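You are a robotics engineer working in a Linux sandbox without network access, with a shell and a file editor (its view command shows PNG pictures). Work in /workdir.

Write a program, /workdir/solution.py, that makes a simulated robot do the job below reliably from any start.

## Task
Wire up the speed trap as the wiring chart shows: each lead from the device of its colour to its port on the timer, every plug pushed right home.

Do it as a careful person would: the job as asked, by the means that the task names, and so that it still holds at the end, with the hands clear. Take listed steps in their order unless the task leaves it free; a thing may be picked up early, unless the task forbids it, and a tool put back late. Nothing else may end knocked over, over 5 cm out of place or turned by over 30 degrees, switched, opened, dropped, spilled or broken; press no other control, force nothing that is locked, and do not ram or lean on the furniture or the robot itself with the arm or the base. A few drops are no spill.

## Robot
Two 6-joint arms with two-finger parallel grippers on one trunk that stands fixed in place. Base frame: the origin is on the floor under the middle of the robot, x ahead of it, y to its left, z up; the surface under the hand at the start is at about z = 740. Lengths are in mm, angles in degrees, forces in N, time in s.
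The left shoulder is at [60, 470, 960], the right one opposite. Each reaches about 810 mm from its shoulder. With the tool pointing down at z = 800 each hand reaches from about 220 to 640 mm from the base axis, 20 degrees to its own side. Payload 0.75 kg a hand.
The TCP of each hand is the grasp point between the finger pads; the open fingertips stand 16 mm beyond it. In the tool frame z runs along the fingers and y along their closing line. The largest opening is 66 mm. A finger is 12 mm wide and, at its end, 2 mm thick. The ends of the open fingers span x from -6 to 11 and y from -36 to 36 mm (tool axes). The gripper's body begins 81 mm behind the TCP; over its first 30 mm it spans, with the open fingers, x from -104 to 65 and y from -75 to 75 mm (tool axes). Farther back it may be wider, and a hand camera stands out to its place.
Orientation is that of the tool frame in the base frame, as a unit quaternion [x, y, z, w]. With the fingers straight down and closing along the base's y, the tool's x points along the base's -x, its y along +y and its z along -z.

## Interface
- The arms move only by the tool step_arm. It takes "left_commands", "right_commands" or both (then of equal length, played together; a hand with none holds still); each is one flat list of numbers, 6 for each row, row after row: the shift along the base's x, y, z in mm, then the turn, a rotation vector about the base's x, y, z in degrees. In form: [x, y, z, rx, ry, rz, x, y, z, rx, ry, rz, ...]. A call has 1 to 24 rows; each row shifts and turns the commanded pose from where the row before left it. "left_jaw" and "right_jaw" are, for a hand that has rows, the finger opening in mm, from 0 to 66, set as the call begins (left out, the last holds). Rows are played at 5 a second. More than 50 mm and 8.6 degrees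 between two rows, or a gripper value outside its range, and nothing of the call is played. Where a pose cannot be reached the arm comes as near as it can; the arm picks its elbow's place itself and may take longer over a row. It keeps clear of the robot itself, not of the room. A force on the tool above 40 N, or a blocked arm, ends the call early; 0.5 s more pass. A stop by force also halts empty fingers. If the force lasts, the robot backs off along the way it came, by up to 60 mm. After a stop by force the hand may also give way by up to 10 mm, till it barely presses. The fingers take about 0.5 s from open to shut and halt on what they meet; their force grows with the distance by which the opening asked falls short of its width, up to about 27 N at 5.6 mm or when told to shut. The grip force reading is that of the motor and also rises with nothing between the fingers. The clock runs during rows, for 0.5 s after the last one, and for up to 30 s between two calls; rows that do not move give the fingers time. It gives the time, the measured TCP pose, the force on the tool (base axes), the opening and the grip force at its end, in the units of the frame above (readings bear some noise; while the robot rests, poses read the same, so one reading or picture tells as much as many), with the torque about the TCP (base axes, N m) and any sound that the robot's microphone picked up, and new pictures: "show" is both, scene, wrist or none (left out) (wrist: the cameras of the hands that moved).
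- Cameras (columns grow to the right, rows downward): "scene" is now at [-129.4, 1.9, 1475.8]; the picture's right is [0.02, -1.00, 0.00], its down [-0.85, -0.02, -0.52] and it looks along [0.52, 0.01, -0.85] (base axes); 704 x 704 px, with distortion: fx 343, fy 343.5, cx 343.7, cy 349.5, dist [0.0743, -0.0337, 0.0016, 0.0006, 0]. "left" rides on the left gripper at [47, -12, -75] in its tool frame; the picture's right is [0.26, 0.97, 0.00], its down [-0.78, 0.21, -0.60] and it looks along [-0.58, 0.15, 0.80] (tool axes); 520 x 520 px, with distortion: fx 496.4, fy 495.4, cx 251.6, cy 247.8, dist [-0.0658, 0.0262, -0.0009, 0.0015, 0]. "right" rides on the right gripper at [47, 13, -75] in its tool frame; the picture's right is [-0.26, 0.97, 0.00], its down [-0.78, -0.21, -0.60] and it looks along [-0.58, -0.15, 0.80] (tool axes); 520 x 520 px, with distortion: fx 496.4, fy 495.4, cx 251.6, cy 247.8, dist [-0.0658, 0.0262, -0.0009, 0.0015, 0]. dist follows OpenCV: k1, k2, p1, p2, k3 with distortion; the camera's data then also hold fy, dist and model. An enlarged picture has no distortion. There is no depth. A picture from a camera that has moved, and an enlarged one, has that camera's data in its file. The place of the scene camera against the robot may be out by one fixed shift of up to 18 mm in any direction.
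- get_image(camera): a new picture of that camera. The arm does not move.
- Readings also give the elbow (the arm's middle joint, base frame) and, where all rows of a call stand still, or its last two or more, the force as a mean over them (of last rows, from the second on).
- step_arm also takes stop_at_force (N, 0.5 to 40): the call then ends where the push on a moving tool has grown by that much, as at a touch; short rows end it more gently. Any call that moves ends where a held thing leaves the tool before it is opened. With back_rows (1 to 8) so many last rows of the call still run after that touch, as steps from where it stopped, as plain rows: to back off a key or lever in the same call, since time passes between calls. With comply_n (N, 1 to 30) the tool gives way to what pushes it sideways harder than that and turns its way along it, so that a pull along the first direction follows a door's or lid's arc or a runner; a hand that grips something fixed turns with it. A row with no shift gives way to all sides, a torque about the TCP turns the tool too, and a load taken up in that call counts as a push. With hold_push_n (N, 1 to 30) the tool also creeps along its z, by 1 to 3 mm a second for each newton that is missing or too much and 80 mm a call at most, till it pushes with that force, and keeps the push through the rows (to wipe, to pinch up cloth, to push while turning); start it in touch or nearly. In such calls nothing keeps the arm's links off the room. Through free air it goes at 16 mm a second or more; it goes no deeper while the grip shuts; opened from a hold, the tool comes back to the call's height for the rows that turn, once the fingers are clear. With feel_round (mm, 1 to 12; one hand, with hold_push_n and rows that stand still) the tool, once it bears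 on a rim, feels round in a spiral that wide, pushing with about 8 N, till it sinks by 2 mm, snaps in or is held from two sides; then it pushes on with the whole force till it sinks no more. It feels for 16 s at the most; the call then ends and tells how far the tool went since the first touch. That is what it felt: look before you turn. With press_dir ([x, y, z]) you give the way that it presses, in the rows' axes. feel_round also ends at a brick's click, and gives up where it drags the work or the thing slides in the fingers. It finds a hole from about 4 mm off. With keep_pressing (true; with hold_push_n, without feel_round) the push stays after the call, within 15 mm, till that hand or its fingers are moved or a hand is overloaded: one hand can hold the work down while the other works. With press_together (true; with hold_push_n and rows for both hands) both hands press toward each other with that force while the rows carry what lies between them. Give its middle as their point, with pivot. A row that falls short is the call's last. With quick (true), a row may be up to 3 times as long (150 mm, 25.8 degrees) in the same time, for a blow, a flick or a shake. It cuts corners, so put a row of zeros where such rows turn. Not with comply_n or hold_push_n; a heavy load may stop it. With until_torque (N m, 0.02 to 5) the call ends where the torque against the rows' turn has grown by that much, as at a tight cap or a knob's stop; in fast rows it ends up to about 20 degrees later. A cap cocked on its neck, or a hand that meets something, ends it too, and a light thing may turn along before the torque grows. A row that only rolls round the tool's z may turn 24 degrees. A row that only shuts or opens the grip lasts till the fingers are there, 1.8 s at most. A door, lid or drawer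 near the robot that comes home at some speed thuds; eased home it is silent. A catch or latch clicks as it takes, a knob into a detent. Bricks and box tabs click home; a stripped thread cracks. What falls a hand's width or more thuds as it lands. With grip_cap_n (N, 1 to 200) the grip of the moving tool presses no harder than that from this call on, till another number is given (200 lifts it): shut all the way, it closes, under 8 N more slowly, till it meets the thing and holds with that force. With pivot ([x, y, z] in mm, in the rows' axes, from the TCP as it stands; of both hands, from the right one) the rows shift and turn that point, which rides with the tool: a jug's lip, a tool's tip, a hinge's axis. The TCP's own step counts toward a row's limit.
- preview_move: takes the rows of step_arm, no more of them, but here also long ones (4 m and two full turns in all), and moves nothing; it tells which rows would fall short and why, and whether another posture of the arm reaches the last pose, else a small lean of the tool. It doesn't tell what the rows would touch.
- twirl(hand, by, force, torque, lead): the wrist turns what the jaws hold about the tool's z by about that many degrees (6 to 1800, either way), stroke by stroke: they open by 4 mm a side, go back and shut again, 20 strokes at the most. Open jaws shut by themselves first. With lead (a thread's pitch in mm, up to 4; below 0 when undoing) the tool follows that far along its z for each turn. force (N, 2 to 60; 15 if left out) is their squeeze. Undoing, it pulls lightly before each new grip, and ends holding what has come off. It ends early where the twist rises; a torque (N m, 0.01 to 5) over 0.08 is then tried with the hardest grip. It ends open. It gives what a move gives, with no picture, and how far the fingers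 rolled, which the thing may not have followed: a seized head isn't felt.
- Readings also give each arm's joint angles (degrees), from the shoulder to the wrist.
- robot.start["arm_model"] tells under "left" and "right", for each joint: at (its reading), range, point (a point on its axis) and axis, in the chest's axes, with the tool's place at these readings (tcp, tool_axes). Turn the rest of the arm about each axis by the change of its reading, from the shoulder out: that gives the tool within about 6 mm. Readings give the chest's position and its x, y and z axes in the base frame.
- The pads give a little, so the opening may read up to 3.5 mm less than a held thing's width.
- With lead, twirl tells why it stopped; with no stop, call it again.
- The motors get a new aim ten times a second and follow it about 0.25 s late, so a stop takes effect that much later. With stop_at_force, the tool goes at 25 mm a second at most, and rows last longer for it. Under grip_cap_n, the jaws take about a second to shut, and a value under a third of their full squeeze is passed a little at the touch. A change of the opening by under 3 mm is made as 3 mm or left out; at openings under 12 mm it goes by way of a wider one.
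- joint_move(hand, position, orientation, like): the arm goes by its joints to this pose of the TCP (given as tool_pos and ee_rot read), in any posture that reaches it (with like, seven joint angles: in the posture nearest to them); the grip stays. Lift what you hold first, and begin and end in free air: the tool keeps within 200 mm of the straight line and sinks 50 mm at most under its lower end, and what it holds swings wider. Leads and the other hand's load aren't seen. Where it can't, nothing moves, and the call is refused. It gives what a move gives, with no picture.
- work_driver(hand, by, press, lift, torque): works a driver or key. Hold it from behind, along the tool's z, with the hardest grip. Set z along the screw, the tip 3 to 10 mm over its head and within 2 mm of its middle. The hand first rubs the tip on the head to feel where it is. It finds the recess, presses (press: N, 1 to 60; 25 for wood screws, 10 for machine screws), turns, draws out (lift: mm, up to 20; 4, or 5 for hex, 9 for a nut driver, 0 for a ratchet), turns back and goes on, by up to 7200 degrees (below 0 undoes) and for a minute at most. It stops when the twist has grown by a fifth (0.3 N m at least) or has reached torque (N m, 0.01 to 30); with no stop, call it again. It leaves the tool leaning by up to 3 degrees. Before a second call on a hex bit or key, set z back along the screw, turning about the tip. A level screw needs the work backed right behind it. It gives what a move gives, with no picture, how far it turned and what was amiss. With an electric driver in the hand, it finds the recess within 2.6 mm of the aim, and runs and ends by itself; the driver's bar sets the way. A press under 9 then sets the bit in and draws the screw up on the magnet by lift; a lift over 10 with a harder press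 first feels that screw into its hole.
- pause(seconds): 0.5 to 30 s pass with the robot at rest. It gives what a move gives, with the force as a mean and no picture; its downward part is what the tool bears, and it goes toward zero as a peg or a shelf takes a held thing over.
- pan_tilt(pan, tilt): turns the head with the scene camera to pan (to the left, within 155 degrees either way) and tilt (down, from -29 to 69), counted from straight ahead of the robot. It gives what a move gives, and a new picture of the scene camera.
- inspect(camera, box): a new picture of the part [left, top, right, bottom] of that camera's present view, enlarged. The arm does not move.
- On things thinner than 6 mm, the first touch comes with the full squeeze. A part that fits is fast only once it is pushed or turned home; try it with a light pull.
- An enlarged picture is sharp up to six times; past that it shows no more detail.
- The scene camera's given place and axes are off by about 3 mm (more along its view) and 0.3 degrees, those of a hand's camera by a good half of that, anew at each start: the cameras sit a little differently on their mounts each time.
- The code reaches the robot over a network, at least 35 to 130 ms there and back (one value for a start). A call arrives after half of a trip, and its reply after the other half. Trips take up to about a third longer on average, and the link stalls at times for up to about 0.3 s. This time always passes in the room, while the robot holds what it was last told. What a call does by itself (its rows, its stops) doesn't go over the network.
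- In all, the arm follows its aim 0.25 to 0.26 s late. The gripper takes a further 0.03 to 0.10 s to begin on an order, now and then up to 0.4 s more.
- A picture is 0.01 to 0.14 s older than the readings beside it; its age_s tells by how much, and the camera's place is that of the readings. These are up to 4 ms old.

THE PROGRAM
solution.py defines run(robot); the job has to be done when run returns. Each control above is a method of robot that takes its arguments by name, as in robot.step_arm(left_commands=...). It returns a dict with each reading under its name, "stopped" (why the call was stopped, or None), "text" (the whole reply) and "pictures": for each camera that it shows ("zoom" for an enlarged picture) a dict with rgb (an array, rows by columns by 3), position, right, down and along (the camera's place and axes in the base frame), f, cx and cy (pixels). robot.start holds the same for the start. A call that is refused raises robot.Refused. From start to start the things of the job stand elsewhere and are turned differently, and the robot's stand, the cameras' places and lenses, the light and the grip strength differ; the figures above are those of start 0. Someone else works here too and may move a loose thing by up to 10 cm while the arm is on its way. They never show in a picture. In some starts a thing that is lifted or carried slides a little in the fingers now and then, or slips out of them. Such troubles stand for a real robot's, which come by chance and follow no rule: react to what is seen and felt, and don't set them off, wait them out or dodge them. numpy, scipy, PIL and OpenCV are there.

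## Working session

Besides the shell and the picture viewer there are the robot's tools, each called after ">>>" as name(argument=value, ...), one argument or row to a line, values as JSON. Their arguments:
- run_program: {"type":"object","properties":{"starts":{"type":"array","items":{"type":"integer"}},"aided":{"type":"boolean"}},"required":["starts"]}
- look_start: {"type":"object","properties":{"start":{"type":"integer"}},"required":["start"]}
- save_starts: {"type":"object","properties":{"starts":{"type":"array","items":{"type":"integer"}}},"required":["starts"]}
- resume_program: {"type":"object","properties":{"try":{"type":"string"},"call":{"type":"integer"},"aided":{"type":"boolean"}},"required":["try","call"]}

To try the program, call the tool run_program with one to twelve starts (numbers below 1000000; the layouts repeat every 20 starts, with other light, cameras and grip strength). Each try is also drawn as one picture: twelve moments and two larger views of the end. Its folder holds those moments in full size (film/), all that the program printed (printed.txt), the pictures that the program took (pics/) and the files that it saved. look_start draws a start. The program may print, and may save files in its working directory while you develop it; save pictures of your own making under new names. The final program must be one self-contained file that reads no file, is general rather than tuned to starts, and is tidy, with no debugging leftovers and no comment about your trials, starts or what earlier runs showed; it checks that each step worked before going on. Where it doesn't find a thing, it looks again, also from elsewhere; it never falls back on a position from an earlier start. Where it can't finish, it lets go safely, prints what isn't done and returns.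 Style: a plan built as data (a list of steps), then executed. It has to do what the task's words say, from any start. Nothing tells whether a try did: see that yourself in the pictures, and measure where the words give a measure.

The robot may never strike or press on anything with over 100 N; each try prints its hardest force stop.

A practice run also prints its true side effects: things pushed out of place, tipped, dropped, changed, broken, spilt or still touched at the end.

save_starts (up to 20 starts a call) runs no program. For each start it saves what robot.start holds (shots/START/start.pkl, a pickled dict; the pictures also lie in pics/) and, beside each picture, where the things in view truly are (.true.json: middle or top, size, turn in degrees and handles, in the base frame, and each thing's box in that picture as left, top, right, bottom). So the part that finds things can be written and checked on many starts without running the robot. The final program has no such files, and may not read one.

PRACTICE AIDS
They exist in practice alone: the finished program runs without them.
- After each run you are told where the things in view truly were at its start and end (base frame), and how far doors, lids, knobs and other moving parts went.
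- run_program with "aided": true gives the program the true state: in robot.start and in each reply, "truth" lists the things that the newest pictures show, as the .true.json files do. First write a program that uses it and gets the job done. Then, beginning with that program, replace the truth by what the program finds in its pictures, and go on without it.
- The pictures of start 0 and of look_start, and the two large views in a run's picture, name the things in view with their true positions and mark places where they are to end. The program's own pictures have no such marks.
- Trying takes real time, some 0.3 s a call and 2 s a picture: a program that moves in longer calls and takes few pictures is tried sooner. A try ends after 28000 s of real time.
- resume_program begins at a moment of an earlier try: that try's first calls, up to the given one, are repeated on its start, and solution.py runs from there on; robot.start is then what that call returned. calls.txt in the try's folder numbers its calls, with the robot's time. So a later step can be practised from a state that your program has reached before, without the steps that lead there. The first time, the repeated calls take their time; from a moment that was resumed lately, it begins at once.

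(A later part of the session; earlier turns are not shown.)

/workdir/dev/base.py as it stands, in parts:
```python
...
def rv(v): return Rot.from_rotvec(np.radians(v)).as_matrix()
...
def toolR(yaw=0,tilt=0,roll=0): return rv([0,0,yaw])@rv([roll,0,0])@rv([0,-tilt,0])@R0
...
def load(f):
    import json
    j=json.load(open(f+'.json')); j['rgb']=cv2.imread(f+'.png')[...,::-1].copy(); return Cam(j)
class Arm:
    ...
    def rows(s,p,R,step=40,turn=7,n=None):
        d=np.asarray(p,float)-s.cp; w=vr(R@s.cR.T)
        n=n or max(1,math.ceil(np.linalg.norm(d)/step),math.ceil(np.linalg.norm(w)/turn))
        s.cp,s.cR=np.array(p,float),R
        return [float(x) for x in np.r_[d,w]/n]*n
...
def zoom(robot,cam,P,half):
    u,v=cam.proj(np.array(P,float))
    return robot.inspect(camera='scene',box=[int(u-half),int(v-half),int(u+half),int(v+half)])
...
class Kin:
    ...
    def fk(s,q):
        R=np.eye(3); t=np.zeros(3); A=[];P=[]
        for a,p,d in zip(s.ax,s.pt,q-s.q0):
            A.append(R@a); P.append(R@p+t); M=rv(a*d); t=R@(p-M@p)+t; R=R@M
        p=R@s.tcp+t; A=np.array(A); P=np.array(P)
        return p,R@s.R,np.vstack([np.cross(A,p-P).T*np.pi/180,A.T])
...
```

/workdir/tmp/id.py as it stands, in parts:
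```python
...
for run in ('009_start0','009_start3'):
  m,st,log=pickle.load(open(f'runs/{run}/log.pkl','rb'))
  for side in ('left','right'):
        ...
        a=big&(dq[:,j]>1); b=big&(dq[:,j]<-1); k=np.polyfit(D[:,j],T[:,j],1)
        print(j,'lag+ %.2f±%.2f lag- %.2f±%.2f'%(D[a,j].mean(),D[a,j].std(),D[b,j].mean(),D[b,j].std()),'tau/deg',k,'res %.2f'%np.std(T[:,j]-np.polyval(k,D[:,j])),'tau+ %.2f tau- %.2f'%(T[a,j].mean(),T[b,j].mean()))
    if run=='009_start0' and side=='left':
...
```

View /workdir/tmp/a.png

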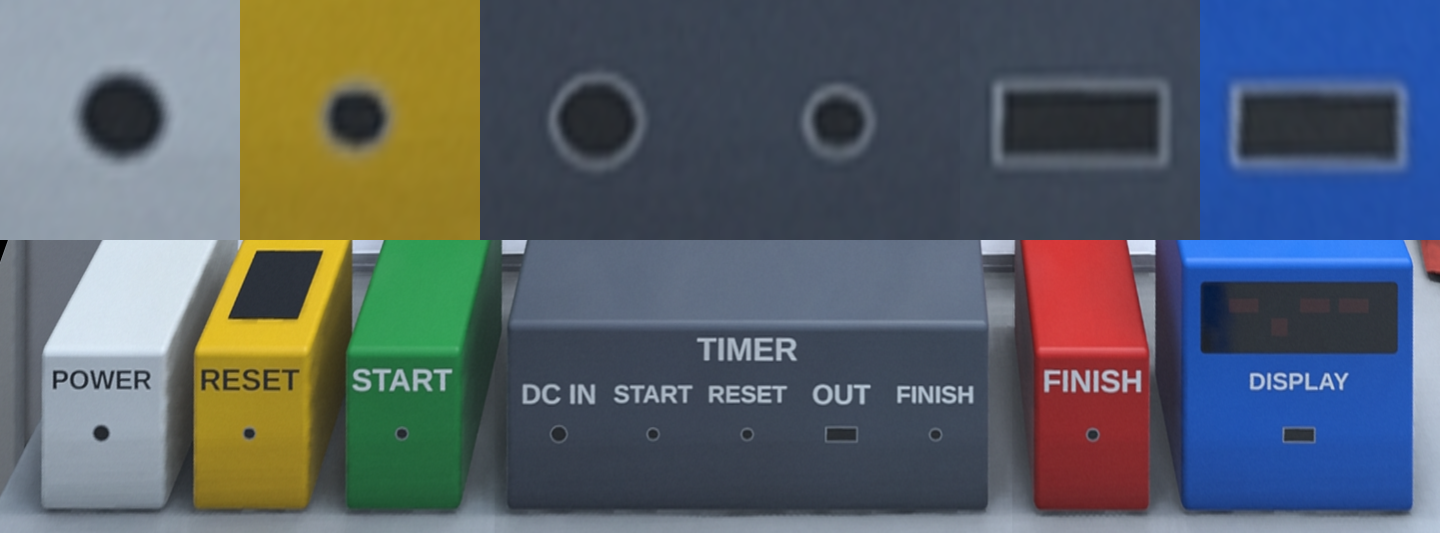

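```bash
cd /workdir; mkdir -p src; cat > src/a_head.py <<'E'
"""Wires up the speed trap: each lead from the device of its colour to its port on the timer.

The head camera finds the ports and the plugs. One hand takes a plug; its own camera and that of
the other hand, which watches from the side, guide the pin into the port and show when it is home.
Lengths are in mm, angles in degrees, forces in N.
"""
import math
from dataclasses import dataclass, field

import cv2
import numpy as np
from scipy import ndimage
from scipy.optimize import least_squares
from scipy.spatial.transform import Rotation

# The wiring chart: colour of the lead, its device, its port on the timer, kind of plug.
CHART = [
    ("white", "POWER", "timer DC IN", "barrel"),
    ("green", "START", "timer START", "jack"),
    ("yellow", "RESET", "timer RESET", "jack"),
    ("blue", "DISPLAY", "timer OUT", "flat"),
    ("red", "FINISH", "timer FINISH", "jack"),
]
KIND = {colour: kind for colour, _, _, kind in CHART}
HUES = {"yellow": 49, "green": 138, "blue": 217, "red": 358}

# Sizes of the kit. The timer's ports run from left to right in the order of the chart's rows.
TABLE_Z = 740.0
PORT_HEIGHT = 34.0
TIMER_PITCH = 42.0
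HOLE = {"jack": (2.3, 2.3), "barrel": (3.3, 3.3), "flat": (6.55, 2.8)}
RING_WIDTH = 0.75

UP = np.array([0.0, 0.0, 1.0])


class Setback(Exception):
    """A step did not work out."""


# ---------------------------------------------------------------- geometry

def turn(vector):
    return Rotation.from_rotvec(np.radians(vector)).as_matrix()


def turn_of(matrix):
    return np.degrees(Rotation.from_matrix(matrix).as_rotvec())


def unit(vector):
    vector = np.asarray(vector, float)
    return vector / np.linalg.norm(vector, axis=-1, keepdims=True)


def squared_up(matrix):
    u, _, vt = np.linalg.svd(np.asarray(matrix, float))
    return u @ vt


def heading(vector):
    return math.degrees(math.atan2(vector[1], vector[0]))


def wrapped(angle):
    return (angle + 180.0) % 360.0 - 180.0


@dataclass
class Pose:
    p: np.ndarray
    R: np.ndarray

    def __matmul__(self, other):
        return Pose(self.p + self.R @ other.p, self.R @ other.R)

    def inverse(self):
        return Pose(-self.R.T @ self.p, self.R.T)

    def place(self, points):
        return np.asarray(points, float) @ self.R.T + self.p

    def local(self, points):
        return (np.asarray(points, float) - self.p) @ self.R

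    def shifted(self, shift):
        return Pose(self.p + shift, self.R)

    def nudged(self, change):
        """Shifted by change[:3] and turned about its own origin by change[3:], in the outer axes."""
        return Pose(self.p + change[:3], turn(change[3:]) @ self.R)

    def change_to(self, other):
        return np.r_[other.p - self.p, turn_of(other.R @ self.R.T)]


def level_pose(point, yaw):
    return Pose(np.array(point, float), turn([0, 0, yaw]))


E
cat > src/b_view.py <<'E'
# ---------------------------------------------------------------- pictures

class View:
    """A picture with its lens and the pose of its camera."""

    def __init__(self, picture):
        self.rgb = picture["rgb"].astype(np.float32)
        axes = np.array([picture["right"], picture["down"], picture["along"]], float).T
        self.pose = Pose(np.array(picture["position"], float), squared_up(axes))
        self.focal = np.array([picture["f"], picture.get("fy", picture["f"])], float)
        self.centre = np.array([picture["cx"], picture["cy"]], float)
        self.dist = np.array(picture.get("dist", np.zeros(5)), float)
        self.size = np.array(self.rgb.shape[1::-1])

    def pixels(self, points, pose=None):
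        local = (pose or self.pose).local(points)
        depth = np.maximum(local[..., 2], 1.0)
        x, y = np.clip(local[..., 0] / depth, -1.5, 1.5), np.clip(local[..., 1] / depth, -1.5, 1.5)
        k1, k2, p1, p2, k3 = self.dist
        r2 = x * x + y * y
        gain = 1 + r2 * (k1 + r2 * (k2 + r2 * k3))
        bent = np.stack([x * gain + 2 * p1 * x * y + p2 * (r2 + 2 * x * x),
                         y * gain + 2 * p2 * x * y + p1 * (r2 + 2 * y * y)], -1)
        return bent * self.focal + self.centre

    def rays(self, pixels):
        lens = np.array([[self.focal[0], 0, self.centre[0]], [0, self.focal[1], self.centre[1]], [0, 0, 1]])
        flat = cv2.undistortPoints(np.asarray(pixels, float).reshape(-1, 1, 2), lens, self.dist).reshape(-1, 2)
        return (np.c_[flat, np.ones(len(flat))] @ self.pose.R.T).reshape(np.shape(pixels)[:-1] + (3,))

    def at_height(self, pixels, z):
        rays = self.rays(pixels)
        return self.pose.p + rays * ((z - self.pose.p[2]) / rays[..., 2:])

    def shows(self, pixels, margin=2):
        return np.all((pixels >= margin) & (pixels <= self.size - 1 - margin), axis=-1)

    def pixels_per_mm(self, point):
        return self.focal[0] / max(self.pose.local(point)[2], 1.0)

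    def colours(self, points):
        """The colours seen at a grid of points, and where the grid lies in the picture."""
        pixels = self.pixels(points)
        return sampled(self.rgb, pixels), self.shows(pixels)


def sampled(image, pixels):
    pixels = pixels.astype(np.float32)
    return cv2.remap(image, pixels[..., 0], pixels[..., 1], cv2.INTER_LINEAR, borderMode=cv2.BORDER_REPLICATE)


def blurred(image, sigma):
    return cv2.GaussianBlur(image, (0, 0), sigma)


def grid(origin, across, down, width, height):
    return origin + np.arange(width)[None, :, None] * across + np.arange(height)[:, None, None] * down


def mosaic(views, points):
    """The grid of points as seen by whichever view shows each best."""
    image = np.zeros(points.shape, np.float32)
    best = np.zeros(points.shape[:2])
    for view in views:
        pixels = view.pixels(points)
        inset = np.minimum(pixels, view.size - 1 - pixels).min(-1)
        better = inset > best
        image[better] = sampled(view.rgb, pixels)[better]
        best[better] = inset[better]
    return image, best > 1


def colour_mask(rgb, colour):
    hue, saturation, value = cv2.split(cv2.cvtColor(np.asarray(rgb, np.float32) / 255, cv2.COLOR_RGB2HSV))
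    if colour == "white":
        return (saturation < 0.33) & (value > 0.38)
    least = 0.52 if colour == "blue" else 0.38
    return (np.abs(wrapped(hue - HUES[colour])) < 26) & (saturation > least) & (value > 0.12)


def peak(score):
    """The place (column, row) of the highest score, to a fraction of a pixel, and that score."""
    row, column = np.unravel_index(np.argmax(score), score.shape)
    padded = np.pad(score, 1, mode="reflect")[row:row + 3, column:column + 3]

    def fraction(a, b, c):
        return 0.5 * (c - a) / max(2 * b - a - c, 1e-9)

    return np.array([column + fraction(*padded[1]), row + fraction(*padded[:, 1])]), float(score[row, column])


def peaks(score, least, spacing):
    tops = (score == ndimage.maximum_filter(score, spacing)) & (score > least)
    return sorted(((float(score[r, c]), c, r) for r, c in zip(*np.nonzero(tops))), reverse=True)


E
cat > src/c_panel.py <<'E'
# ---------------------------------------------------------------- the ports

def hole_distance(kind, u, v):
    """How far points lie outside the rim of a port's hole."""
    half_width, half_height = HOLE[kind]
    if kind == "flat":
        return np.maximum(np.abs(u) - half_width, np.abs(v) - half_height)
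    return np.hypot(u, v) - half_width


def port_scores(image, kind, scale, quiet):
    """How well each place of a flattened picture shows a dark hole of this kind in a plain face."""
    grey = np.log(blurred(image.mean(-1), 0.22 * scale) + 20)
    down, across = np.gradient(grey * scale)
    strength = np.hypot(across, down) + 0.12
    reach = math.ceil((HOLE[kind][0] + 5) * scale)
    v, u = np.mgrid[-reach:reach + 1, -reach:reach + 1] / scale
    outside = hole_distance(kind, u, v)
    outward_v, outward_u = np.gradient(outside * scale)
    rim = np.exp(-0.5 * (outside / 0.2) ** 2)
    plain = ((outside > 1.8) & (outside < 4.5)) | (outside < -1.1)
    score = cv2.filter2D(across / strength, -1, rim * outward_u / rim.sum())
    score += cv2.filter2D(down / strength, -1, rim * outward_v / rim.sum())
    return score - quiet * cv2.filter2D(1 - 0.12 / strength, -1, plain / plain.sum())


def face_patch(view, frame, half_width, half_height, scale):
    """The part of the devices' front plane round the frame's origin, flattened."""
    nu, nv = round(half_width * scale), round(half_height * scale)
    across, down = -frame.R[:, 1] / scale, -frame.R[:, 2] / scale
    points = grid(frame.p - nu * across - nv * down, across, down, 2 * nu + 1, 2 * nv + 1)
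    return (*view.colours(points), points)


def locate_port(view, frame, kind, reach, quiet=0.4):
    """Where the view shows a port within reach of the frame's origin, and how well."""
    scale, rim = 8, HOLE[kind][0] + 5
    image, shown, points = face_patch(view, frame, reach + rim, reach + rim, scale)
    cut = round(rim * scale)
    inner = slice(cut, -cut)
    score = np.where(shown, port_scores(image, kind, scale, quiet), -1)[inner, inner]
    (column, row), quality = peak(score)
    return points[cut, cut] - (column * frame.R[:, 1] + row * frame.R[:, 2]) / scale, quality


@dataclass
class Port:
    name: str
    colour: str
    frame: Pose
    label: np.ndarray = field(default=None, repr=False)

    @property
    def kind(self):
        return KIND[self.colour]


LABEL_RISE, LABEL_HALF, LABEL_SCALE = 21.0, (18.0, 10.0), 3


class Panel:
    """The fronts of the devices. Its x runs into the ports, its y to the left along the row."""

    def __init__(self, ports):
        self.ports = {port.name: port for port in ports}
        middle = self.ports[CHART[len(CHART) // 2][2]].frame
        self.frame = middle.shifted(-PORT_HEIGHT * UP)
        self.table = self.frame.p[2]
        self.inward, self.left = middle.R[:, 0], middle.R[:, 1]
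        self.yaw = heading(self.inward)
        self.span = [f(self.frame.local(port.frame.p)[1] for port in ports) for f in (min, max)]


def rough_row(view):
    """The two ends of the row of devices, from the coloured boxes in a wide picture."""
    points = grid(np.array([760.0, 700.0, TABLE_Z + 50]), np.array([0, -2.0, 0]), np.array([-2.0, 0, 0]), 700, 230)
    image, shown = view.colours(points)
    boxes = []
    for colour in ("yellow", "blue"):
        mask = cv2.morphologyEx((colour_mask(image, colour) & shown).astype(np.uint8), cv2.MORPH_CLOSE, np.ones((9, 9)))
        labels, count = ndimage.label(cv2.morphologyEx(mask, cv2.MORPH_OPEN, np.ones((15, 15))))
        if count == 0:
            raise Setback(f"the {colour} device is not in sight")
        spots = points[labels == 1 + np.argmax(np.bincount(labels.ravel())[1:])]
        boxes.append([np.percentile(spots[:, 0], 5) + 25, spots[:, 1].mean(), TABLE_Z + PORT_HEIGHT])
    left, right = sorted(np.array(boxes), key=lambda point: -point[1])
    along = unit(left - right)
    return left + 110 * along, right - 70 * along


def port_candidates(view, frame):
    """Dark holes on the plane through the frame: (quality, kind, pixel, colour round it)."""
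    scale = 4
    image, shown, points = face_patch(view, frame, 200, 70, scale)
    shown = ndimage.binary_erosion(shown, iterations=5 * scale)
    scores = np.array([port_scores(image, kind, scale, 1.0) for kind in HOLE])
    found = []
    for quality, column, row in peaks(np.where(shown, scores.max(0), 0), 0.15, 12 * scale)[:12]:
        kind = list(HOLE)[np.argmax(scores[:, row, column])]
        spot, _ = locate_port(view, Pose(points[row, column], frame.R), kind, 1.0)
        below, _, _ = face_patch(view, Pose(spot - 9 * UP, frame.R), 8, 3, 1)
        found.append((quality, kind, view.pixels(spot), np.median(below, axis=(0, 1))))
    return found


def face_colour(rgb):
    return next((colour for colour in HUES if colour_mask([[rgb]], colour).all()), "plain")


def find_panel(views, left, right):
    """The ten ports from enlarged pictures of the row between two rough ends."""
    axes = turn([0, 0, heading(left - right) - 90])
    height = TABLE_Z + PORT_HEIGHT
    found = []
    for view in views:
        middle = view.at_height(view.size / 2, height)
        origin = right + axes[:, 1] * ((middle - right) @ axes[:, 1])
        for quality, kind, pixel, rgb in port_candidates(view, Pose(origin, axes)):
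            found.append(dict(quality=quality, kind=kind, spot=view.at_height(pixel, height), rgb=rgb,
                              face=face_colour(rgb)))
    holes = []
    for hole in sorted(found, key=lambda hole: -hole["quality"]):
        if all(np.linalg.norm(hole["spot"] - other["spot"]) > 8 for other in holes):
            holes.append(hole)

    def in_line(a, b):
        normal = np.cross(unit(a["spot"] - b["spot"]), UP)
        return [hole for hole in holes if abs((hole["spot"] - a["spot"]) @ normal) < 2]

    lines = [in_line(a, b) for i, a in enumerate(holes) for b in holes[:i]]
    row = max(lines, key=lambda line: sum(hole["quality"] for hole in line), default=[])
    row.sort(key=lambda hole: -hole["spot"] @ axes[:, 1])
    plain = [hole for hole in row if hole["face"] == "plain"]
    timer = None
    for first in range(len(plain) - len(CHART) + 1):
        run = plain[first:first + len(CHART)]
        gaps = np.linalg.norm(np.diff([hole["spot"] for hole in run], axis=0), axis=1)
        if [hole["kind"] for hole in run] == [kind for *_, kind in CHART] and np.all(np.abs(gaps - TIMER_PITCH) < 3):
            timer = run
    if timer is None:
        raise Setback("the timer's ports are not in sight")

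    chosen = []
    for (colour, device, timer_port, kind), hole in zip(CHART, timer):
        own = [other for other in row if other["kind"] == kind and not any(other is taken for taken in timer)
               and other["face"] == (colour if colour in HUES else "plain")]
        if not own:
            raise Setback(f"the port of {device} is not in sight")
        chosen += [(timer_port, colour, hole), (device, colour, max(own, key=lambda other: other["quality"]))]

    eye = views[0].pose.p
    gain = TIMER_PITCH * (len(timer) - 1) / np.linalg.norm(timer[0]["spot"] - timer[-1]["spot"])
    spots = eye + gain * (np.array([hole["spot"] for *_, hole in chosen]) - eye)
    middle = spots.mean(0)
    along = np.linalg.svd(spots - middle)[2][0]
    along *= np.sign(along @ axes[:, 1])
    axes = turn([0, 0, heading(along) - 90])
    ports = []
    for (name, colour, _), spot in zip(chosen, spots):
        frame = Pose(middle + along * ((spot - middle) @ along), axes)
        points = face_patch(views[0], frame.shifted(LABEL_RISE * UP), *LABEL_HALF, LABEL_SCALE)[2]
        best = min(views, key=lambda view: np.abs(view.pixels(frame.p) - view.size / 2).max())
        ports.append(Port(name, colour, frame, best.colours(points)[0].mean(-1)))
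    return Panel(ports)


E
cat > build.sh <<'E'
#!/bin/bash
cat /workdir/src/*.py > /workdir/dev/core.py
E
chmod +x build.sh; ./build.sh
cat > dev/off.py <<'E'
import sys,json,glob,pickle,time; sys.path.insert(0,'/workdir/dev')
import numpy as np, cv2
from core import *
np.set_printoptions(precision=2,suppress=True,linewidth=200)
def pic(f):
    f=f[:-4] if f.endswith('.png') else f
    j=json.load(open(f+'.json')); j['rgb']=cv2.imread(f+'.png')[...,::-1].copy(); return j
def vw(f): return View(pic(f))
def surveys():
    out={}
    for d in glob.glob('/workdir/runs/00[34]_start*'): out[int(d.split('start')[1])]=d
    return dict(sorted(out.items()))
def panel_of(s):
    d=surveys()[s]
    l,r=rough_row(vw(d+'/pics/001_scene'))
    return find_panel([vw(f) for f in sorted(glob.glob(d+'/pics/*zoom.png'))[1:]],l,r)
def save(ims,ncol=3,sc=1,f='/workdir/tmp/a.png'):
    ims=[np.clip(i,0,255).astype(np.uint8) for i in ims]
    if sc!=1: ims=[cv2.resize(i,None,fx=sc,fy=sc,interpolation=cv2.INTER_AREA if sc<1 else cv2.INTER_CUBIC) for i in ims]
    h=max(i.shape[0] for i in ims); w=max(i.shape[1] for i in ims)
    ims=[cv2.copyMakeBorder(i,0,h-i.shape[0],0,w-i.shape[1],0) for i in ims]
    while len(ims)%ncol: ims.append(np.zeros_like(ims[0]))
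    cv2.imwrite(f,np.vstack([np.hstack(ims[i:i+ncol]) for i in range(0,len(ims),ncol)])[...,::-1])
E
cat > tmp/t1.py <<'E'
import sys; sys.path.insert(0,'dev')
from off import *
P={}
for s,d in surveys().items():
    t=time.time(); l,r=rough_row(vw(d+'/pics/001_scene'))
    try:
        p=panel_of(s); P[s]=p
        print(s,p.frame.p,'yaw %.1f'%p.yaw,np.round(sorted([p.frame.local(q.frame.p)[1] for q in p.ports.values()]),1),p.frame.local(l)[:2].round(),p.frame.local(r)[:2].round(),'%.1fs'%(time.time()-t))
    except Setback as e: print(s,e,l,r)
pickle.dump(P,open('tmp/panels.pkl','wb'))
E
python3 tmp/t1.py
```

```text
0 the timer's ports are not in sight [483.05 372.29 774.  ] [ 603.69 -281.93  774.  ]
1 [551.81 108.46 740.83] yaw 0.2 [-246.1 -154.   -84.   -42.1    0.    42.    84.   153.9  221.8  287.9] [-11. 327.] [  -7. -317.] 2.0s
2 [509.14  40.14 738.49] yaw 0.0 [-246.  -153.9  -83.9  -42.     0.    42.    84.1  154.2  222.2  288.4] [-11. 328.] [  -6. -320.] 1.8s
3 the timer's ports are not in sight [477.46 359.89 774.  ] [ 608.7  -297.49  774.  ]
4 the timer's ports are not in sight [477.01 408.14 774.  ] [ 597.72 -245.06  774.  ]
5 the timer's ports are not in sight [471.17 380.61 774.  ] [ 591.62 -276.67  774.  ]
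6 [511.98  54.21 738.77] yaw -0.5 [-245.5 -153.8  -83.9  -42.     0.    42.    84.1  154.1  222.2  288.5] [-14. 327.] [  -8. -320.] 1.9s
7 the timer's ports are not in sight [461.28 374.66 774.  ] [ 581.55 -285.25  774.  ]
8 [504.59  54.5  739.53] yaw 0.1 [-246.1 -154.   -84.   -42.1    0.    42.    84.   154.   222.   288. ] [-10. 327.] [  -5. -319.] 2.1s
9 the timer's ports are not in sight [492.29 420.53 774.  ] [ 618.18 -236.13  774.  ]
10 the timer's ports are not in sight [482.37 382.47 774.  ] [ 608.13 -276.09  774.  ]
12 the timer's ports are not in sight [468.03 380.21 774.  ] [ 583.07 -276.85  774.  ]
13 the port of DISPLAY is not in sight [474.05 385.86 774.  ] [ 589.06 -271.65  774.  ]
14 [552.77  98.78 743.6 ] yaw 0.0 [-246.4 -154.1  -84.   -42.     0.    42.    84.   153.8  221.7  287.5] [-11. 327.] [  -5. -321.] 2.0s
16 the timer's ports are not in sight [455.52 377.72 774.  ] [ 573.4  -277.32  774.  ]
17 the timer's ports are not in sight [472.74 432.13 774.  ] [ 582.62 -220.6   774.  ]
18 the port of DISPLAY is not in sight [531.77 414.7  774.  ] [ 660.57 -236.95  774.  ]
19 the timer's ports are not in sight [460.26 270.9  774.  ] [ 574.93 -392.33  774.  ]
```

```bash
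cd /workdir; python3 - <<'E'
s=open('src/c_panel.py').read()
s=s.replace('''        mask = cv2.morphologyEx((colour_mask(image, colour) & shown).astype(np.uint8), cv2.MORPH_CLOSE, np.ones((9, 9)))
        labels, count = ndimage.label(cv2.morphologyEx(mask, cv2.MORPH_OPEN, np.ones((15, 15))))
''','''        mask = (colour_mask(image, colour) & shown).astype(np.uint8)
        for operation, size in ((cv2.MORPH_CLOSE, 7), (cv2.MORPH_OPEN, 15), (cv2.MORPH_CLOSE, 31)):
            mask = cv2.morphologyEx(mask, operation, np.ones((size, size)))
        labels, count = ndimage.label(mask)
''')
open('src/c_panel.py','w').write(s)
E
./build.sh; python3 tmp/t1.py
```

```text
0 [515.98  48.1  737.83] yaw -0.1 [-245.8 -153.9  -84.   -42.     0.    42.    84.   154.1  222.1  288.3] [-14. 326.] [  -8. -321.] 1.9s
1 [551.81 108.46 740.83] yaw 0.2 [-246.1 -154.   -84.   -42.1    0.    42.    84.   153.9  221.8  287.9] [-11. 327.] [  -7. -319.] 2.0s
2 [509.12  40.14 738.49] yaw 0.0 [-246.  -154.1  -83.9  -42.     0.    42.    84.1  154.2  222.2  288.4] [-11. 327.] [  -6. -321.] 1.8s
3 [510.86  35.05 741.51] yaw 0.4 [-246.4 -154.2  -84.1  -42.     0.    42.    83.9  153.8  221.6  287.3] [-12. 327.] [  -5. -323.] 1.8s
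4 [507.6   83.41 739.5 ] yaw 0.0 [-246.2 -154.   -84.   -42.     0.    41.9   84.   154.   221.9  287.9] [-12. 327.] [  -4. -320.] 1.8s
5 [500.54  55.27 741.76] yaw -0.1 [-246.2 -154.1  -84.   -42.     0.    42.    84.   153.9  221.8  287.8] [-11. 327.] [  -4. -323.] 1.9s
6 [511.98  54.21 738.77] yaw -0.5 [-245.5 -153.8  -83.9  -42.     0.    42.    84.1  154.1  222.2  288.5] [-14. 327.] [  -8. -321.] 2.0s
7 [489.53  47.6  742.94] yaw -0.0 [-245.8 -153.9  -84.   -42.     0.    42.    84.   154.   222.1  288.2] [-10. 329.] [  -4. -323.] 1.8s
8 [504.59  54.5  739.53] yaw 0.1 [-246.1 -154.   -84.   -42.1    0.    42.    84.   154.   222.   288. ] [-10. 327.] [  -5. -320.] 1.9s
9 [519.54  93.4  746.52] yaw -0.2 [-245.9 -154.   -84.   -42.     0.    42.    84.   154.   222.   288.1] [ -9. 329.] [  -1. -322.] 2.0s
10 [507.55  55.4  746.24] yaw 0.3 [-246.2 -154.1  -84.1  -42.     0.    42.    83.9  153.9  221.9  287.9] [ -6. 329.] [   1. -322.] 2.0s
12 [496.02  54.51 740.43] yaw -0.3 [-245.9 -154.   -84.   -42.     0.    42.    84.   154.1  222.1  288.3] [-12. 327.] [  -2. -322.] 1.6s
13 [503.47  57.59 736.01] yaw 0.2 [-246.1 -154.   -83.9  -42.     0.    42.    84.1  154.   221.9  287.7] [-13. 326.] [  -7. -320.] 1.8s
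14 [552.77  98.78 743.6 ] yaw 0.0 [-246.4 -154.1  -84.   -42.     0.    42.    84.   153.8  221.7  287.5] [-11. 327.] [  -5. -321.] 1.9s
16 [482.45  52.36 741.47] yaw -0.0 [-245.5 -153.8  -83.9  -42.     0.    42.    84.1  153.9  222.   288.1] [ -9. 327.] [  -0. -321.] 2.0s
17 [495.8  105.81 742.53] yaw -0.2 [-245.9 -154.   -84.   -42.     0.    42.    84.   154.   222.   288.1] [ -9. 328.] [  -1. -320.] 1.9s
18 [565.74  90.05 740.08] yaw 0.1 [-246.1 -154.1  -84.   -42.     0.    42.    84.   154.   221.8  287.6] [-13. 327.] [  -9. -320.] 1.9s
19 [489.2  -56.37 738.2 ] yaw -0.0 [-246.  -154.   -84.   -42.     0.    42.    84.   154.   222.1  288.2] [-12. 329.] [  -3. -324.] 1.9s
```

```bash
cd /workdir; cat > tmp/reach.py <<'E'
import sys; sys.path.insert(0,'dev')
from base import *
import pickle,json
from core import Panel,Port,Pose
m=pickle.load(open('shots/0/start.pkl','rb'))['arm_model']; K={s:Kin(m[s]) for s in m}
k=K['left']
for e in (2,10,20,30,40,50,60,80):
    q=k.q0.copy(); q[2]=e; p,R,J=k.fk(q); print(e,np.linalg.norm(p-R[:,2]*200-[60,470,960]).round(1),end='; ')
print(np.linalg.norm(k.pt[4]-k.tcp))
def ik(side,p,R):
    k=K[side]; q=k.ik(p,R,[40,30,70,0,50,40],60); pp,RR,_=k.fk(q)
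    return q if np.linalg.norm(pp-p)<.5 and q[2]>2 else None
P=pickle.load(open('tmp/panels.pkl','rb'))
for s in (0,1,4,10,18,19):
    pn=P[s]; print(s,pn.frame.p)
    for n in ('START','timer START','timer RESET','timer OUT','timer FINISH','FINISH'):
        port=pn.ports[n].frame.p-[6,0,0]; out=[]
        for side,sg in (('left',-1),('right',1)):
            for tilt,roll in((15,0),(25,0),(35,0),(20,20)):
                R=toolR(0,tilt,sg*roll); q=ik(side,port-[20,0,0]-R@[0,0,11],R); out.append('   -   ' if q is None else '%3d/%3d'%(q[2],q[4]))
            out.append('|')
        print('  %-13s'%n,*out)
    for t in json.load(open(f'shots/{s}/pics/000_scene.true.json'))['things']:
        if t['name'] in('green plug','red plug'):
            yaw=(t['yaw']+180)%180-90; out=[]
            for side,sg in (('left',-1),('right',1)):
                for tilt,roll in((15,0),(25,0),(35,0),(20,20)):
                    R=toolR(yaw,tilt,sg*roll); q=ik(side,np.array(t['centre'])-rv([0,0,yaw])@[10,0,0]-R@[0,0,11],R); out.append('   -   ' if q is None else '%3d/%3d'%(q[2],q[4]))
                out.append('|')
            print('  %-13s'%t['name'],*out)
E
python3 tmp/reach.py
```

```text
2 603.9; 10 605.8; 20 604.1; 30 597.8; 40 586.9; 50 571.6; 60 551.9; 80 500.1; 199.72007911073922
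0 [515.98  48.1  737.83]
  START          91/ 39  99/ 29 106/ 24 105/ 15 |    -       -       -       -    |
  timer START    67/ 53  76/ 43  83/ 37  87/ 23 |    -       -       -       -    |
  timer RESET    53/ 60  64/ 50  71/ 43  78/ 27 |    -       -     21/ 67  47/ 43 |
  timer OUT      30/ 72  47/ 58  57/ 50  67/ 33 |    -     40/ 62  52/ 53  63/ 35 |
  timer FINISH     -       -     34/ 61  53/ 40 |  48/ 63  59/ 52  67/ 45  75/ 29 |
  FINISH           -       -       -       -    |  71/ 51  80/ 41  87/ 35  91/ 21 |
  green plug     49/ 59  61/ 46  70/ 39  74/ 26 |  55/ 61  60/ 57  64/ 56  82/ 27 |
  green plug     19/ 74  43/ 56  54/ 47  63/ 32 |  73/ 52  77/ 49  80/ 49  95/ 20 |
  red plug       83/ 42  91/ 33  96/ 30 100/ 13 |    -       -       -     47/ 44 |
  red plug       72/ 48  80/ 39  86/ 34  91/ 17 |  22/ 77  36/ 68  43/ 64  67/ 34 |
1 [551.81 108.46 740.83]
  START          92/ 38 100/ 25 107/ 19 104/ 20 |    -       -       -       -    |
  timer START    72/ 49  81/ 38  89/ 31  90/ 23 |    -       -       -       -    |
  timer RESET    61/ 55  72/ 44  80/ 36  82/ 26 |    -       -       -       -    |
  timer OUT      46/ 63  59/ 50  68/ 42  73/ 30 |    -       -       -       -    |
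  timer FINISH     -     42/ 60  54/ 50  62/ 36 |    -       -     21/ 65  44/ 45 |
  FINISH           -       -       -     31/ 52 |  35/ 69  51/ 55  61/ 46  68/ 33 |
  green plug     47/ 67  52/ 64  54/ 63  77/ 31 |  60/ 52  71/ 40  79/ 32  81/ 24 |
  green plug       -     22/ 78  28/ 75  64/ 38 |  73/ 45  82/ 34  89/ 27  90/ 20 |
  red plug       73/ 45  82/ 34  89/ 28  91/ 19 |    -       -       -     20/ 56 |
  red plug       62/ 52  72/ 41  79/ 34  83/ 22 |    -       -     17/ 72  55/ 39 |
4 [507.6   83.41 739.5 ]
  START          99/ 35 107/ 25 113/ 21 111/ 14 |    -       -       -       -    |
  timer START    78/ 47  86/ 38  93/ 33  96/ 19 |    -       -       -       -    |
  timer RESET    67/ 53  76/ 44  83/ 38  88/ 22 |    -       -       -     29/ 53 |
  timer OUT      53/ 61  64/ 50  71/ 44  79/ 27 |    -       -     34/ 62  53/ 41 |
  timer FINISH   30/ 72  47/ 59  56/ 51  67/ 33 |  31/ 72  47/ 59  57/ 51  68/ 33 |
  FINISH           -       -       -     39/ 48 |  63/ 55  73/ 45  79/ 40  85/ 24 |
  green plug     79/ 44  86/ 35  92/ 32  96/ 15 |  19/ 80  33/ 71  39/ 68  67/ 35 |
  green plug     66/ 51  75/ 42  81/ 38  87/ 19 |  55/ 61  60/ 58  64/ 57  82/ 27 |
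  red plug       92/ 47  93/ 49  92/ 54 110/ 22 |    -     29/ 59  48/ 43  48/ 41 |
  red plug       88/ 41  94/ 36  98/ 35 106/ 10 |    -     27/ 72  36/ 66  63/ 35 |
10 [507.55  55.4  746.24]
  START          95/ 39 102/ 28 109/ 24 108/ 15 |    -       -       -       -    |
  timer START    71/ 52  80/ 42  86/ 37  91/ 22 |    -       -       -       -    |
  timer RESET    58/ 59  68/ 49  75/ 42  82/ 26 |    -       -     15/ 71  47/ 44 |
  timer OUT      40/ 68  53/ 56  62/ 49  71/ 32 |    -     39/ 63  51/ 54  63/ 36 |
  timer FINISH     -     27/ 69  43/ 58  58/ 39 |  48/ 64  59/ 53  67/ 47  75/ 30 |
  FINISH           -       -       -       -    |  71/ 52  80/ 42  86/ 37  91/ 22 |
  green plug       -     43/ 53  56/ 41  57/ 36 |  67/ 57  70/ 55  72/ 55  90/ 24 |
  green plug       -       -     22/ 58  35/ 47 |  81/ 49  85/ 46  87/ 47 101/ 17 |
  red plug       67/ 54  73/ 48  77/ 46  90/ 20 |  41/ 65  52/ 55  60/ 49  72/ 28 |
  red plug       52/ 63  57/ 59  61/ 58  80/ 28 |  64/ 52  73/ 42  80/ 37  85/ 20 |
18 [565.74  90.05 740.08]
  START          85/ 41  94/ 28 102/ 21  98/ 21 |    -       -       -       -    |
  timer START    63/ 54  74/ 41  82/ 33  83/ 26 |    -       -       -       -    |
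  timer RESET    50/ 61  63/ 48  71/ 39  75/ 29 |    -       -       -       -    |
  timer OUT      28/ 72  47/ 56  58/ 46  65/ 34 |    -       -       -       -    |
  timer FINISH     -       -     40/ 55  51/ 41 |    -       -     31/ 59  46/ 44 |
  FINISH           -       -       -       -    |  38/ 67  54/ 53  64/ 43  69/ 32 |
  green plug     57/ 52  69/ 37  79/ 26  75/ 29 |    -       -       -     61/ 40 |
  green plug     43/ 60  58/ 44  69/ 32  67/ 32 |  48/ 67  52/ 64  54/ 64  78/ 32 |
  red plug       75/ 48  81/ 41  86/ 39  95/ 16 |    -       -       -       -    |
  red plug       55/ 60  62/ 53  67/ 51  82/ 25 |    -       -     28/ 54  35/ 47 |
19 [489.2  -56.37 738.2 ]
  START          76/ 49  84/ 40  90/ 36  95/ 19 |    -       -       -     27/ 54 |
  timer START    30/ 73  46/ 60  55/ 53  68/ 33 |  48/ 64  59/ 54  66/ 48  76/ 29 |
  timer RESET      -       -     30/ 64  53/ 41 |  64/ 55  73/ 46  79/ 41  86/ 23 |
  timer OUT        -       -       -     26/ 54 |  76/ 49  84/ 40  90/ 36  95/ 19 |
  timer FINISH     -       -       -       -    |  86/ 43  93/ 35  99/ 31 102/ 15 |
  FINISH           -       -       -       -    |  99/ 36 106/ 27 112/ 24 112/ 12 |
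  green plug       -       -       -       -    |  95/ 36 101/ 28 107/ 27 109/  8 |
  green plug       -       -       -       -    | 103/ 31 109/ 23 115/ 23 115/  7 |
  red plug       61/ 51  73/ 36  81/ 26  79/ 27 |  50/ 68  51/ 68  51/ 70  79/ 35 |
  red plug       53/ 54  67/ 38  77/ 26  72/ 31 |  66/ 62  66/ 64  64/ 69  89/ 34 |
```

```bash
cd /workdir
cat > src/d_locate.py <<'E'
# ---------------------------------------------------------------- where a hand camera truly is

def fine_detail(grey, scale):
    grey = blurred(grey, 0.3 * scale)
    return grey - blurred(grey, 3.0 * scale)


def locate_label(view, port, reach):
    """Where the view shows the lettering above a port, and how well it matches."""
    scale = LABEL_SCALE
    frame = port.frame.shifted(LABEL_RISE * UP)
    image, shown, points = face_patch(view, frame, LABEL_HALF[0] + reach, LABEL_HALF[1] + reach, scale)
    pattern = fine_detail(port.label, scale)
    score = cv2.matchTemplate(fine_detail(image.mean(-1), scale), pattern, cv2.TM_CCOEFF_NORMED)
    dv, du = pattern.shape[0] // 2, pattern.shape[1] // 2
    whole = ndimage.minimum_filter(shown, pattern.shape)[dv:-dv, du:-du]
    (column, row), quality = peak(np.where(whole, score, -1))
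    return points[dv, du] - (column * frame.R[:, 1] + row * frame.R[:, 2]) / scale, quality


@dataclass
class Sighting:
    """A known point of the devices, and the pixel at which a view shows it."""
    view: View
    point: np.ndarray
    pixel: np.ndarray
    spread: float


def landmarks(view, panel, reach, with_ports):
    sightings = []
    for port in panel.ports.values():
        facing = unit(port.frame.p - view.pose.p) @ panel.inward
        slack = (reach + 20) * view.pixels_per_mm(port.frame.p)
        if facing < 0.17 or view.pose.local(port.frame.p)[2] < 40 or not view.shows(view.pixels(port.frame.p), -slack):
            continue
        spread = 0.25 + 0.12 * view.pixels_per_mm(port.frame.p)
        spot, quality = locate_label(view, port, reach)
        if quality > 0.62:
            sightings.append(Sighting(view, port.frame.p + LABEL_RISE * UP, view.pixels(spot), spread))
        if with_ports:
            spot, quality = locate_port(view, port.frame, port.kind, reach)
            if quality > 0.3:
                sightings.append(Sighting(view, port.frame.p, view.pixels(spot), spread))
    return sightings


def fit_tool_pose(sightings, mount, guess, doubt):
    """The tool pose near the guess that explains the sightings, and those which it explains."""
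    def misses(change, group):
        camera = guess.nudged(change) @ mount
        return np.array([(s.view.pixels(s.point, camera) - s.pixel) / s.spread for s in group]).reshape(-1, 2)

    def solve(group):
        result = least_squares(lambda x: np.r_[misses(x, group).ravel(), x / doubt], np.zeros(6), method="lm")
        return result.x, 2 * result.cost

    group = list(sightings)
    while True:
        change, cost = solve(group)
        if not group or (np.abs(misses(change, group)).max() < 3.5 and np.abs(change / doubt).max() < 4.5):
            return guess.nudged(change), group
        group = min((group[:i] + group[i + 1:] for i in range(len(group))), key=lambda rest: solve(rest)[1])


def locate_tool(view, panel, mount, guess, doubt):
    """The true pose of a hand from its camera's view of the devices; moves the view there."""
    wide = np.clip(2.5 * (doubt[0] + 4 * doubt[3]), 5, 45)
    pose, group = guess, []
    for reach, with_ports in ((wide, False), (min(wide, 8), True), (2.5, True)):
        view.pose = pose @ mount
        pose, group = fit_tool_pose(landmarks(view, panel, reach, with_ports), mount, guess, doubt)
    view.pose = pose @ mount
    return pose, group


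E
cat > src/f_arm.py <<'E'
# ---------------------------------------------------------------- the arms

class Kinematics:
    """The joint chain of one arm, from the robot's own model of it."""

    def __init__(self, model, chest):
        self.joints = [i for i, axis in enumerate(model["axis"]) if np.any(axis)]
        self.home = np.array(model["at"])[self.joints]
        self.limits = np.array(model["range"])[self.joints]
        self.points = chest.place(np.array(model["point"])[self.joints])
        self.axes = unit(np.array(model["axis"])[self.joints]) @ chest.R.T
        self.tool = chest @ Pose(np.array(model["tcp"]), squared_up(np.array(model["tool_axes"]).T))

    def forward(self, angles):
        """The tool's pose, and how it shifts and turns per degree of each joint."""
        frame = Pose(np.zeros(3), np.eye(3))
        axes, points = [], []
        for axis, point, twist in zip(self.axes, self.points, turn(self.axes * (angles - self.home)[:, None])):
            axes.append(frame.R @ axis)
            points.append(frame.place(point))
            frame = frame @ Pose(point - twist @ point, twist)
        tool = frame @ self.tool
        return tool, np.vstack([np.radians(np.cross(axes, tool.p - np.array(points))).T, np.transpose(axes)])

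    def inverse(self, pose, angles):
        """The joint angles for a pose, and whether they reach it."""
        angles = np.array(angles, float)
        for _ in range(25):
            tool, jacobian = self.forward(angles)
            error = tool.change_to(pose)
            if np.abs(error).max() < 0.002:
                return angles, bool(np.all((angles > self.limits[:, 0]) & (angles < self.limits[:, 1])))
            step = np.linalg.solve(jacobian.T @ jacobian + 1e-4 * np.eye(6), jacobian.T @ error)
            angles += step * min(1.0, 20 / np.abs(step).max())
        return angles, False


def tool_axes(yaw, tilt, roll=0.0):
    """Fingers down and leaning forward by tilt, rolled about the forward line, turned by yaw."""
    return turn([0, 0, yaw]) @ turn([roll, 0, 0]) @ turn([0, -tilt, 0]) @ np.diag([-1.0, 1.0, -1.0])


# A joint's aim has to lead it by about so many degrees before it moves.
JOINT_PLAY = np.array([0.17, 0.68, 0.40, 0.45, 0.22, 0.42])


class Arm:
    """One arm: its readings, its commanded pose, and how its true pose differs from the read one."""

    def __init__(self, robot, side):
        self.robot, self.side = robot, side
        self.sign = 1 if side == "left" else -1
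        start = robot.start
        chest = Pose(np.array(start["chest position"]), squared_up(np.array(start["chest axes"]).T))
        self.chain = Kinematics(start["arm_model"][side], chest)
        self.take(start)
        self.aim = self.read
        self.mount = self.read.inverse() @ View(start["pictures"][side]).pose
        self.sag = np.zeros(6)
        self.error = np.zeros(6)

    def take(self, reply):
        self.read = Pose(np.array(reply[f"{self.side}_tool_pos"], float),
                         Rotation.from_quat(reply[f"{self.side}_ee_rot"]).as_matrix())
        rough = np.array(reply[f"{self.side}_joint angles"])[self.chain.joints]
        self.angles = self.chain.inverse(self.read, rough)[0]
        self.force = np.array(reply.get(f"{self.side}_mean force", reply[f"{self.side}_ft_force"]), float)
        self.width = reply[f"{self.side}_gripper_width"]

    @property
    def pose(self):
        return self.read.nudged(self.error)

    def as_read(self, pose):
        return pose.nudged(-self.error)

    def rows_to(self, aim, speed=40.0, least=1):
        change = self.aim.change_to(aim)
        count = max(least, math.ceil(np.linalg.norm(change[:3]) / speed), math.ceil(np.linalg.norm(change[3:]) / 7))
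        self.aim = aim
        return [change / count] * count

    def play(self, rows, jaw=None, **options):
        if jaw is not None:
            options[f"{self.side}_jaw"] = float(jaw)
        for first in range(0, len(rows), 24):
            flat = [float(value) for row in rows[first:first + 24] for value in row]
            reply = self.robot.step_arm(**{f"{self.side}_commands": flat}, **options)
            self.take(reply)
            if "commanded pose is now the measured" in reply["text"]:
                self.aim = self.read
                break
        return reply

    def aim_for(self, angles, lead):
        return self.chain.forward(angles + self.sag + lead)[0]

    def go(self, *poses, speed=40.0, jaw=None, rest=2, **options):
        """Moves through true poses, with each joint's aim leading it by its play."""
        rows, goal = [], self.angles
        for pose in poses:
            before, (goal, reached) = goal, self.chain.inverse(self.as_read(pose), goal)
            if not reached:
                raise Setback(f"the {self.side} hand cannot reach there")
            lead = JOINT_PLAY * np.clip((goal - before) / 0.04, -1, 1)
            aim = self.aim_for(goal, lead)
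            rows += self.rows_to(aim, speed)
        led = goal + self.sag + lead
        rows += [np.zeros(6)] * rest + self.rows_to(self.aim_for(goal, 0))
        reply = self.play(rows, jaw, **options)
        if not reply["stopped"]:
            moved = self.angles - before
            lag = led - self.angles
            edge = np.where(np.abs(moved) > 0.1, lag - np.sign(moved) * JOINT_PLAY, self.sag)
            self.sag = np.clip(edge, lag - JOINT_PLAY, lag + JOINT_PLAY)
        return reply


E
./build.sh
cat > solution.py <<'E'
import sys; sys.path.insert(0,'/workdir/dev')
from off import *
def run(robot):
    rng=np.random.default_rng(1)
    log=[]; ctl=[]
    s=int(__import__('os').getcwd().split('start')[-1]); pn=pickle.load(open('/workdir/tmp/panels.pkl','rb'))[s]
    X=pn.frame.p[0]-8; Y=pn.frame.p[1]
    for side,ys in (('left',[288,200,110,20]),('right',[-246,-160,-90])):
        A=Arm(robot,side); sg=A.sign
        def shot(tag,pose):
            try: A.go(pose,jaw=60)
            except Setback as e: return
            r=robot.get_image(camera=side)
            log.append((side,tag,A.read,A.angles.copy(),r['pictures'][side]))
        shot('first',Pose(np.array([X-150,Y+ys[1],850]),tool_axes(0,20)))
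        for y in ys:
            shot('far',Pose(np.array([X-120,Y+y,800]),tool_axes(0,20)))
            shot('yaw+',Pose(np.array([X-120,Y+y,790]),tool_axes(25,20)))
            shot('yaw-',Pose(np.array([X-120,Y+y,790]),tool_axes(-25,20)))
            shot('near',Pose(np.array([X-55,Y+y,790]),tool_axes(0,20)))
            shot('roll',Pose(np.array([X-55,Y+y,800]),tool_axes(0,20,-sg*18)))
        for i in range(10):
            T=Pose(np.array([X-60,Y+ys[-2],795])+rng.uniform(-3,3,3),tool_axes(rng.uniform(-1,1),20+rng.uniform(-1,1)))
            e=[]
            for k in range(4):
                A.go(T); e.append(A.pose.change_to(T))
            A.take(robot.pause(seconds=3)); e.append(A.pose.change_to(T))
            ctl.append(e)
        for y in (ys[0],ys[1]):
            shot('obs',Pose(np.array([X-70,Y+y,860]),tool_axes(0,20)))
            shot('obs',Pose(np.array([X-70,Y+y,840]),tool_axes(-sg*70,35)))
        A.go(Pose(np.array([300,sg*400,950.]),tool_axes(0,15)))
    pickle.dump((log,np.array(ctl),robot.start),open('log.pkl','wb'))
E
cat > tmp/t2.py <<'E'
import sys; sys.path.insert(0,'dev')
from off import *
d=sys.argv[1]; s=int(d.split('start')[1]); pn=pickle.load(open('tmp/panels.pkl','rb'))[s]
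log,ctl,st=pickle.load(open(d+'/log.pkl','rb'))
print('ctl pos rms',np.sqrt((ctl[...,:3]**2).sum(-1).mean(0)),'max',np.linalg.norm(ctl[...,:3],axis=-1).max(0),'rot',np.sqrt((ctl[...,3:]**2).sum(-1).mean(0)))
class Rb: start=st
arms={k:Arm(Rb,k) for k in('left','right')}
for side,tag,read,q,p in log:
    v=View(p); A=arms[side]; t=time.time()
    mount=read.inverse()@v.pose
    doubt=np.array([10,10,10,4,4,4.]) if tag=='first' else np.array([4,4,4,2,2,2.])
    pose,g=locate_tool(v,pn,mount,read.nudged(A.error),doubt)
    e=read.change_to(pose)
    if tag=='first': A.error=e
    res=[np.linalg.norm(x.view.pixels(x.point)-x.pixel) for x in g]
    print(side[0],tag.ljust(5),'y%4.0f'%read.p[1],'n',len(g),'res %.2f'%(np.mean(res) if g else 0),np.round(e,1),'q',q.round())
E
```

```text
(no output)
```

>>> run_program(
  starts=[0,4],
)

```text
start 0: the program ran to its end; ended at 305 s after 192 calls; force stops 0; side effects: none; picture: runs/010_start0/film.png
truly, at the start (base frame, mm): white lead middle [321.0, 124.0, 745.0]; white plug middle [414.0, 198.0, 746.0], turned -61.0 degrees; white plug middle [436.0, 158.0, 746.0], turned -65.0 degrees; green lead middle [317.0, -17.0, 742.0]; green plug middle [439.0, -21.0, 746.0], turned -103.0 degrees; green plug middle [428.0, -66.0, 746.0], turned -103.0 degrees; yellow lead middle [302.0, 276.0, 742.0]; yellow plug middle [417.0, 313.0, 746.0], turned -83.0 degrees; yellow plug middle [423.0, 268.0, 746.0], turned -83.0 degrees; blue lead middle [301.0, -201.0, 742.0]; blue plug middle [400.0, -135.0, 746.0], turned -68.0 degrees; blue plug middle [418.0, -178.0, 746.0], turned -68.0 degrees; red lead middle [314.0, 78.0, 742.0]; red plug middle [436.0, 86.0, 746.0], turned -97.0 degrees; red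 plug middle [430.0, 40.0, 746.0], turned -98.0 degrees
truly, at the end (base frame, mm): white lead middle [321.0, 124.0, 745.0]; white plug middle [414.0, 198.0, 746.0], turned -61.0 degrees; white plug middle [436.0, 158.0, 746.0], turned -65.0 degrees; green lead middle [317.0, -17.0, 742.0]; green plug middle [439.0, -21.0, 746.0], turned -103.0 degrees; green plug middle [428.0, -66.0, 746.0], turned -103.0 degrees; yellow lead middle [302.0, 276.0, 742.0]; yellow plug middle [417.0, 313.0, 746.0], turned -83.0 degrees; yellow plug middle [423.0, 268.0, 746.0], turned -83.0 degrees; blue lead middle [301.0, -201.0, 742.0]; blue plug middle [400.0, -135.0, 746.0], turned -68.0 degrees; blue plug middle [418.0, -178.0, 746.0], turned -68.0 degrees; red lead middle [314.0, 78.0, 742.0]; red plug middle [436.0, 86.0, 746.0], turned -97.0 degrees; red plug middle [430.0, 40.0, 746.0], turned -98.0 degrees; red t-shirt middle [683.0, -399.0, 772.0], its own corners (two of the hem, then the upper outer ends) [[604.0, -404.0, 741.0], [676.0, -394.0, 741.0], [732.0, -497.0, 741.0], [628.0, -322.0, 741.0]], the middle of its top edge [766.0, -421.0, 745.0], 20% lying open

start 4: the program ran to its end; ended at 290 s after 192 calls; force stops 0; side effects: none; picture: runs/010_start4/film.png
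truly, at the start (base frame, mm): white lead middle [302.0, 183.0, 742.0]; white plug middle [412.0, 235.0, 746.0], turned -74.0 degrees; white plug middle [418.0, 188.0, 746.0], turned -77.0 degrees; green lead middle [291.0, 46.0, 742.0]; green plug middle [413.0, 49.0, 746.0], turned -100.0 degrees; green plug middle [405.0, 3.0, 746.0], turned -100.0 degrees; yellow lead middle [326.0, 399.0, 742.0]; yellow plug middle [445.0, 374.0, 746.0], turned -113.0 degrees; yellow plug middle [427.0, 331.0, 746.0], turned -113.0 degrees; blue lead middle [294.0, -86.0, 742.0]; blue plug middle [412.0, -66.0, 746.0], turned -92.0 degrees; blue plug middle [410.0, -112.0, 746.0], turned -92.0 degrees; red lead middle [276.0, 76.0, 746.0]; red plug middle [383.0, 127.0, 746.0], turned 119.0 degrees; red plug middle [392.0, 77.0, 746.0], turned 87.0 degrees
truly, at the end (base frame, mm): white lead middle [302.0, 183.0, 742.0]; white plug middle [412.0, 235.0, 746.0], turned -74.0 degrees; white plug middle [418.0, 188.0, 746.0], turned -77.0 degrees; green lead middle [291.0, 46.0, 742.0]; green plug middle [413.0, 49.0, 746.0], turned -100.0 degrees; green plug middle [405.0, 3.0, 746.0], turned -100.0 degrees; yellow lead middle [326.0, 399.0, 742.0]; yellow plug middle [445.0, 374.0, 746.0], turned -113.0 degrees; yellow plug middle [427.0, 331.0, 746.0], turned -113.0 degrees; blue lead middle [294.0, -86.0, 742.0]; blue plug middle [412.0, -66.0, 746.0], turned -92.0 degrees; blue plug middle [410.0, -112.0, 746.0], turned -92.0 degrees; red lead middle [276.0, 76.0, 746.0]; red plug middle [383.0, 127.0, 746.0], turned 119.0 degrees; red plug middle [392.0, 77.0, 746.0], turned 87.0 degrees; red t-shirt middle [683.0, -348.0, 772.0], its own corners (two of the hem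, then the upper outer ends) [[604.0, -353.0, 741.0], [676.0, -344.0, 741.0], [733.0, -447.0, 741.0], [628.0, -272.0, 741.0]], the middle of its top edge [767.0, -370.0, 745.0], 20% lying open
```

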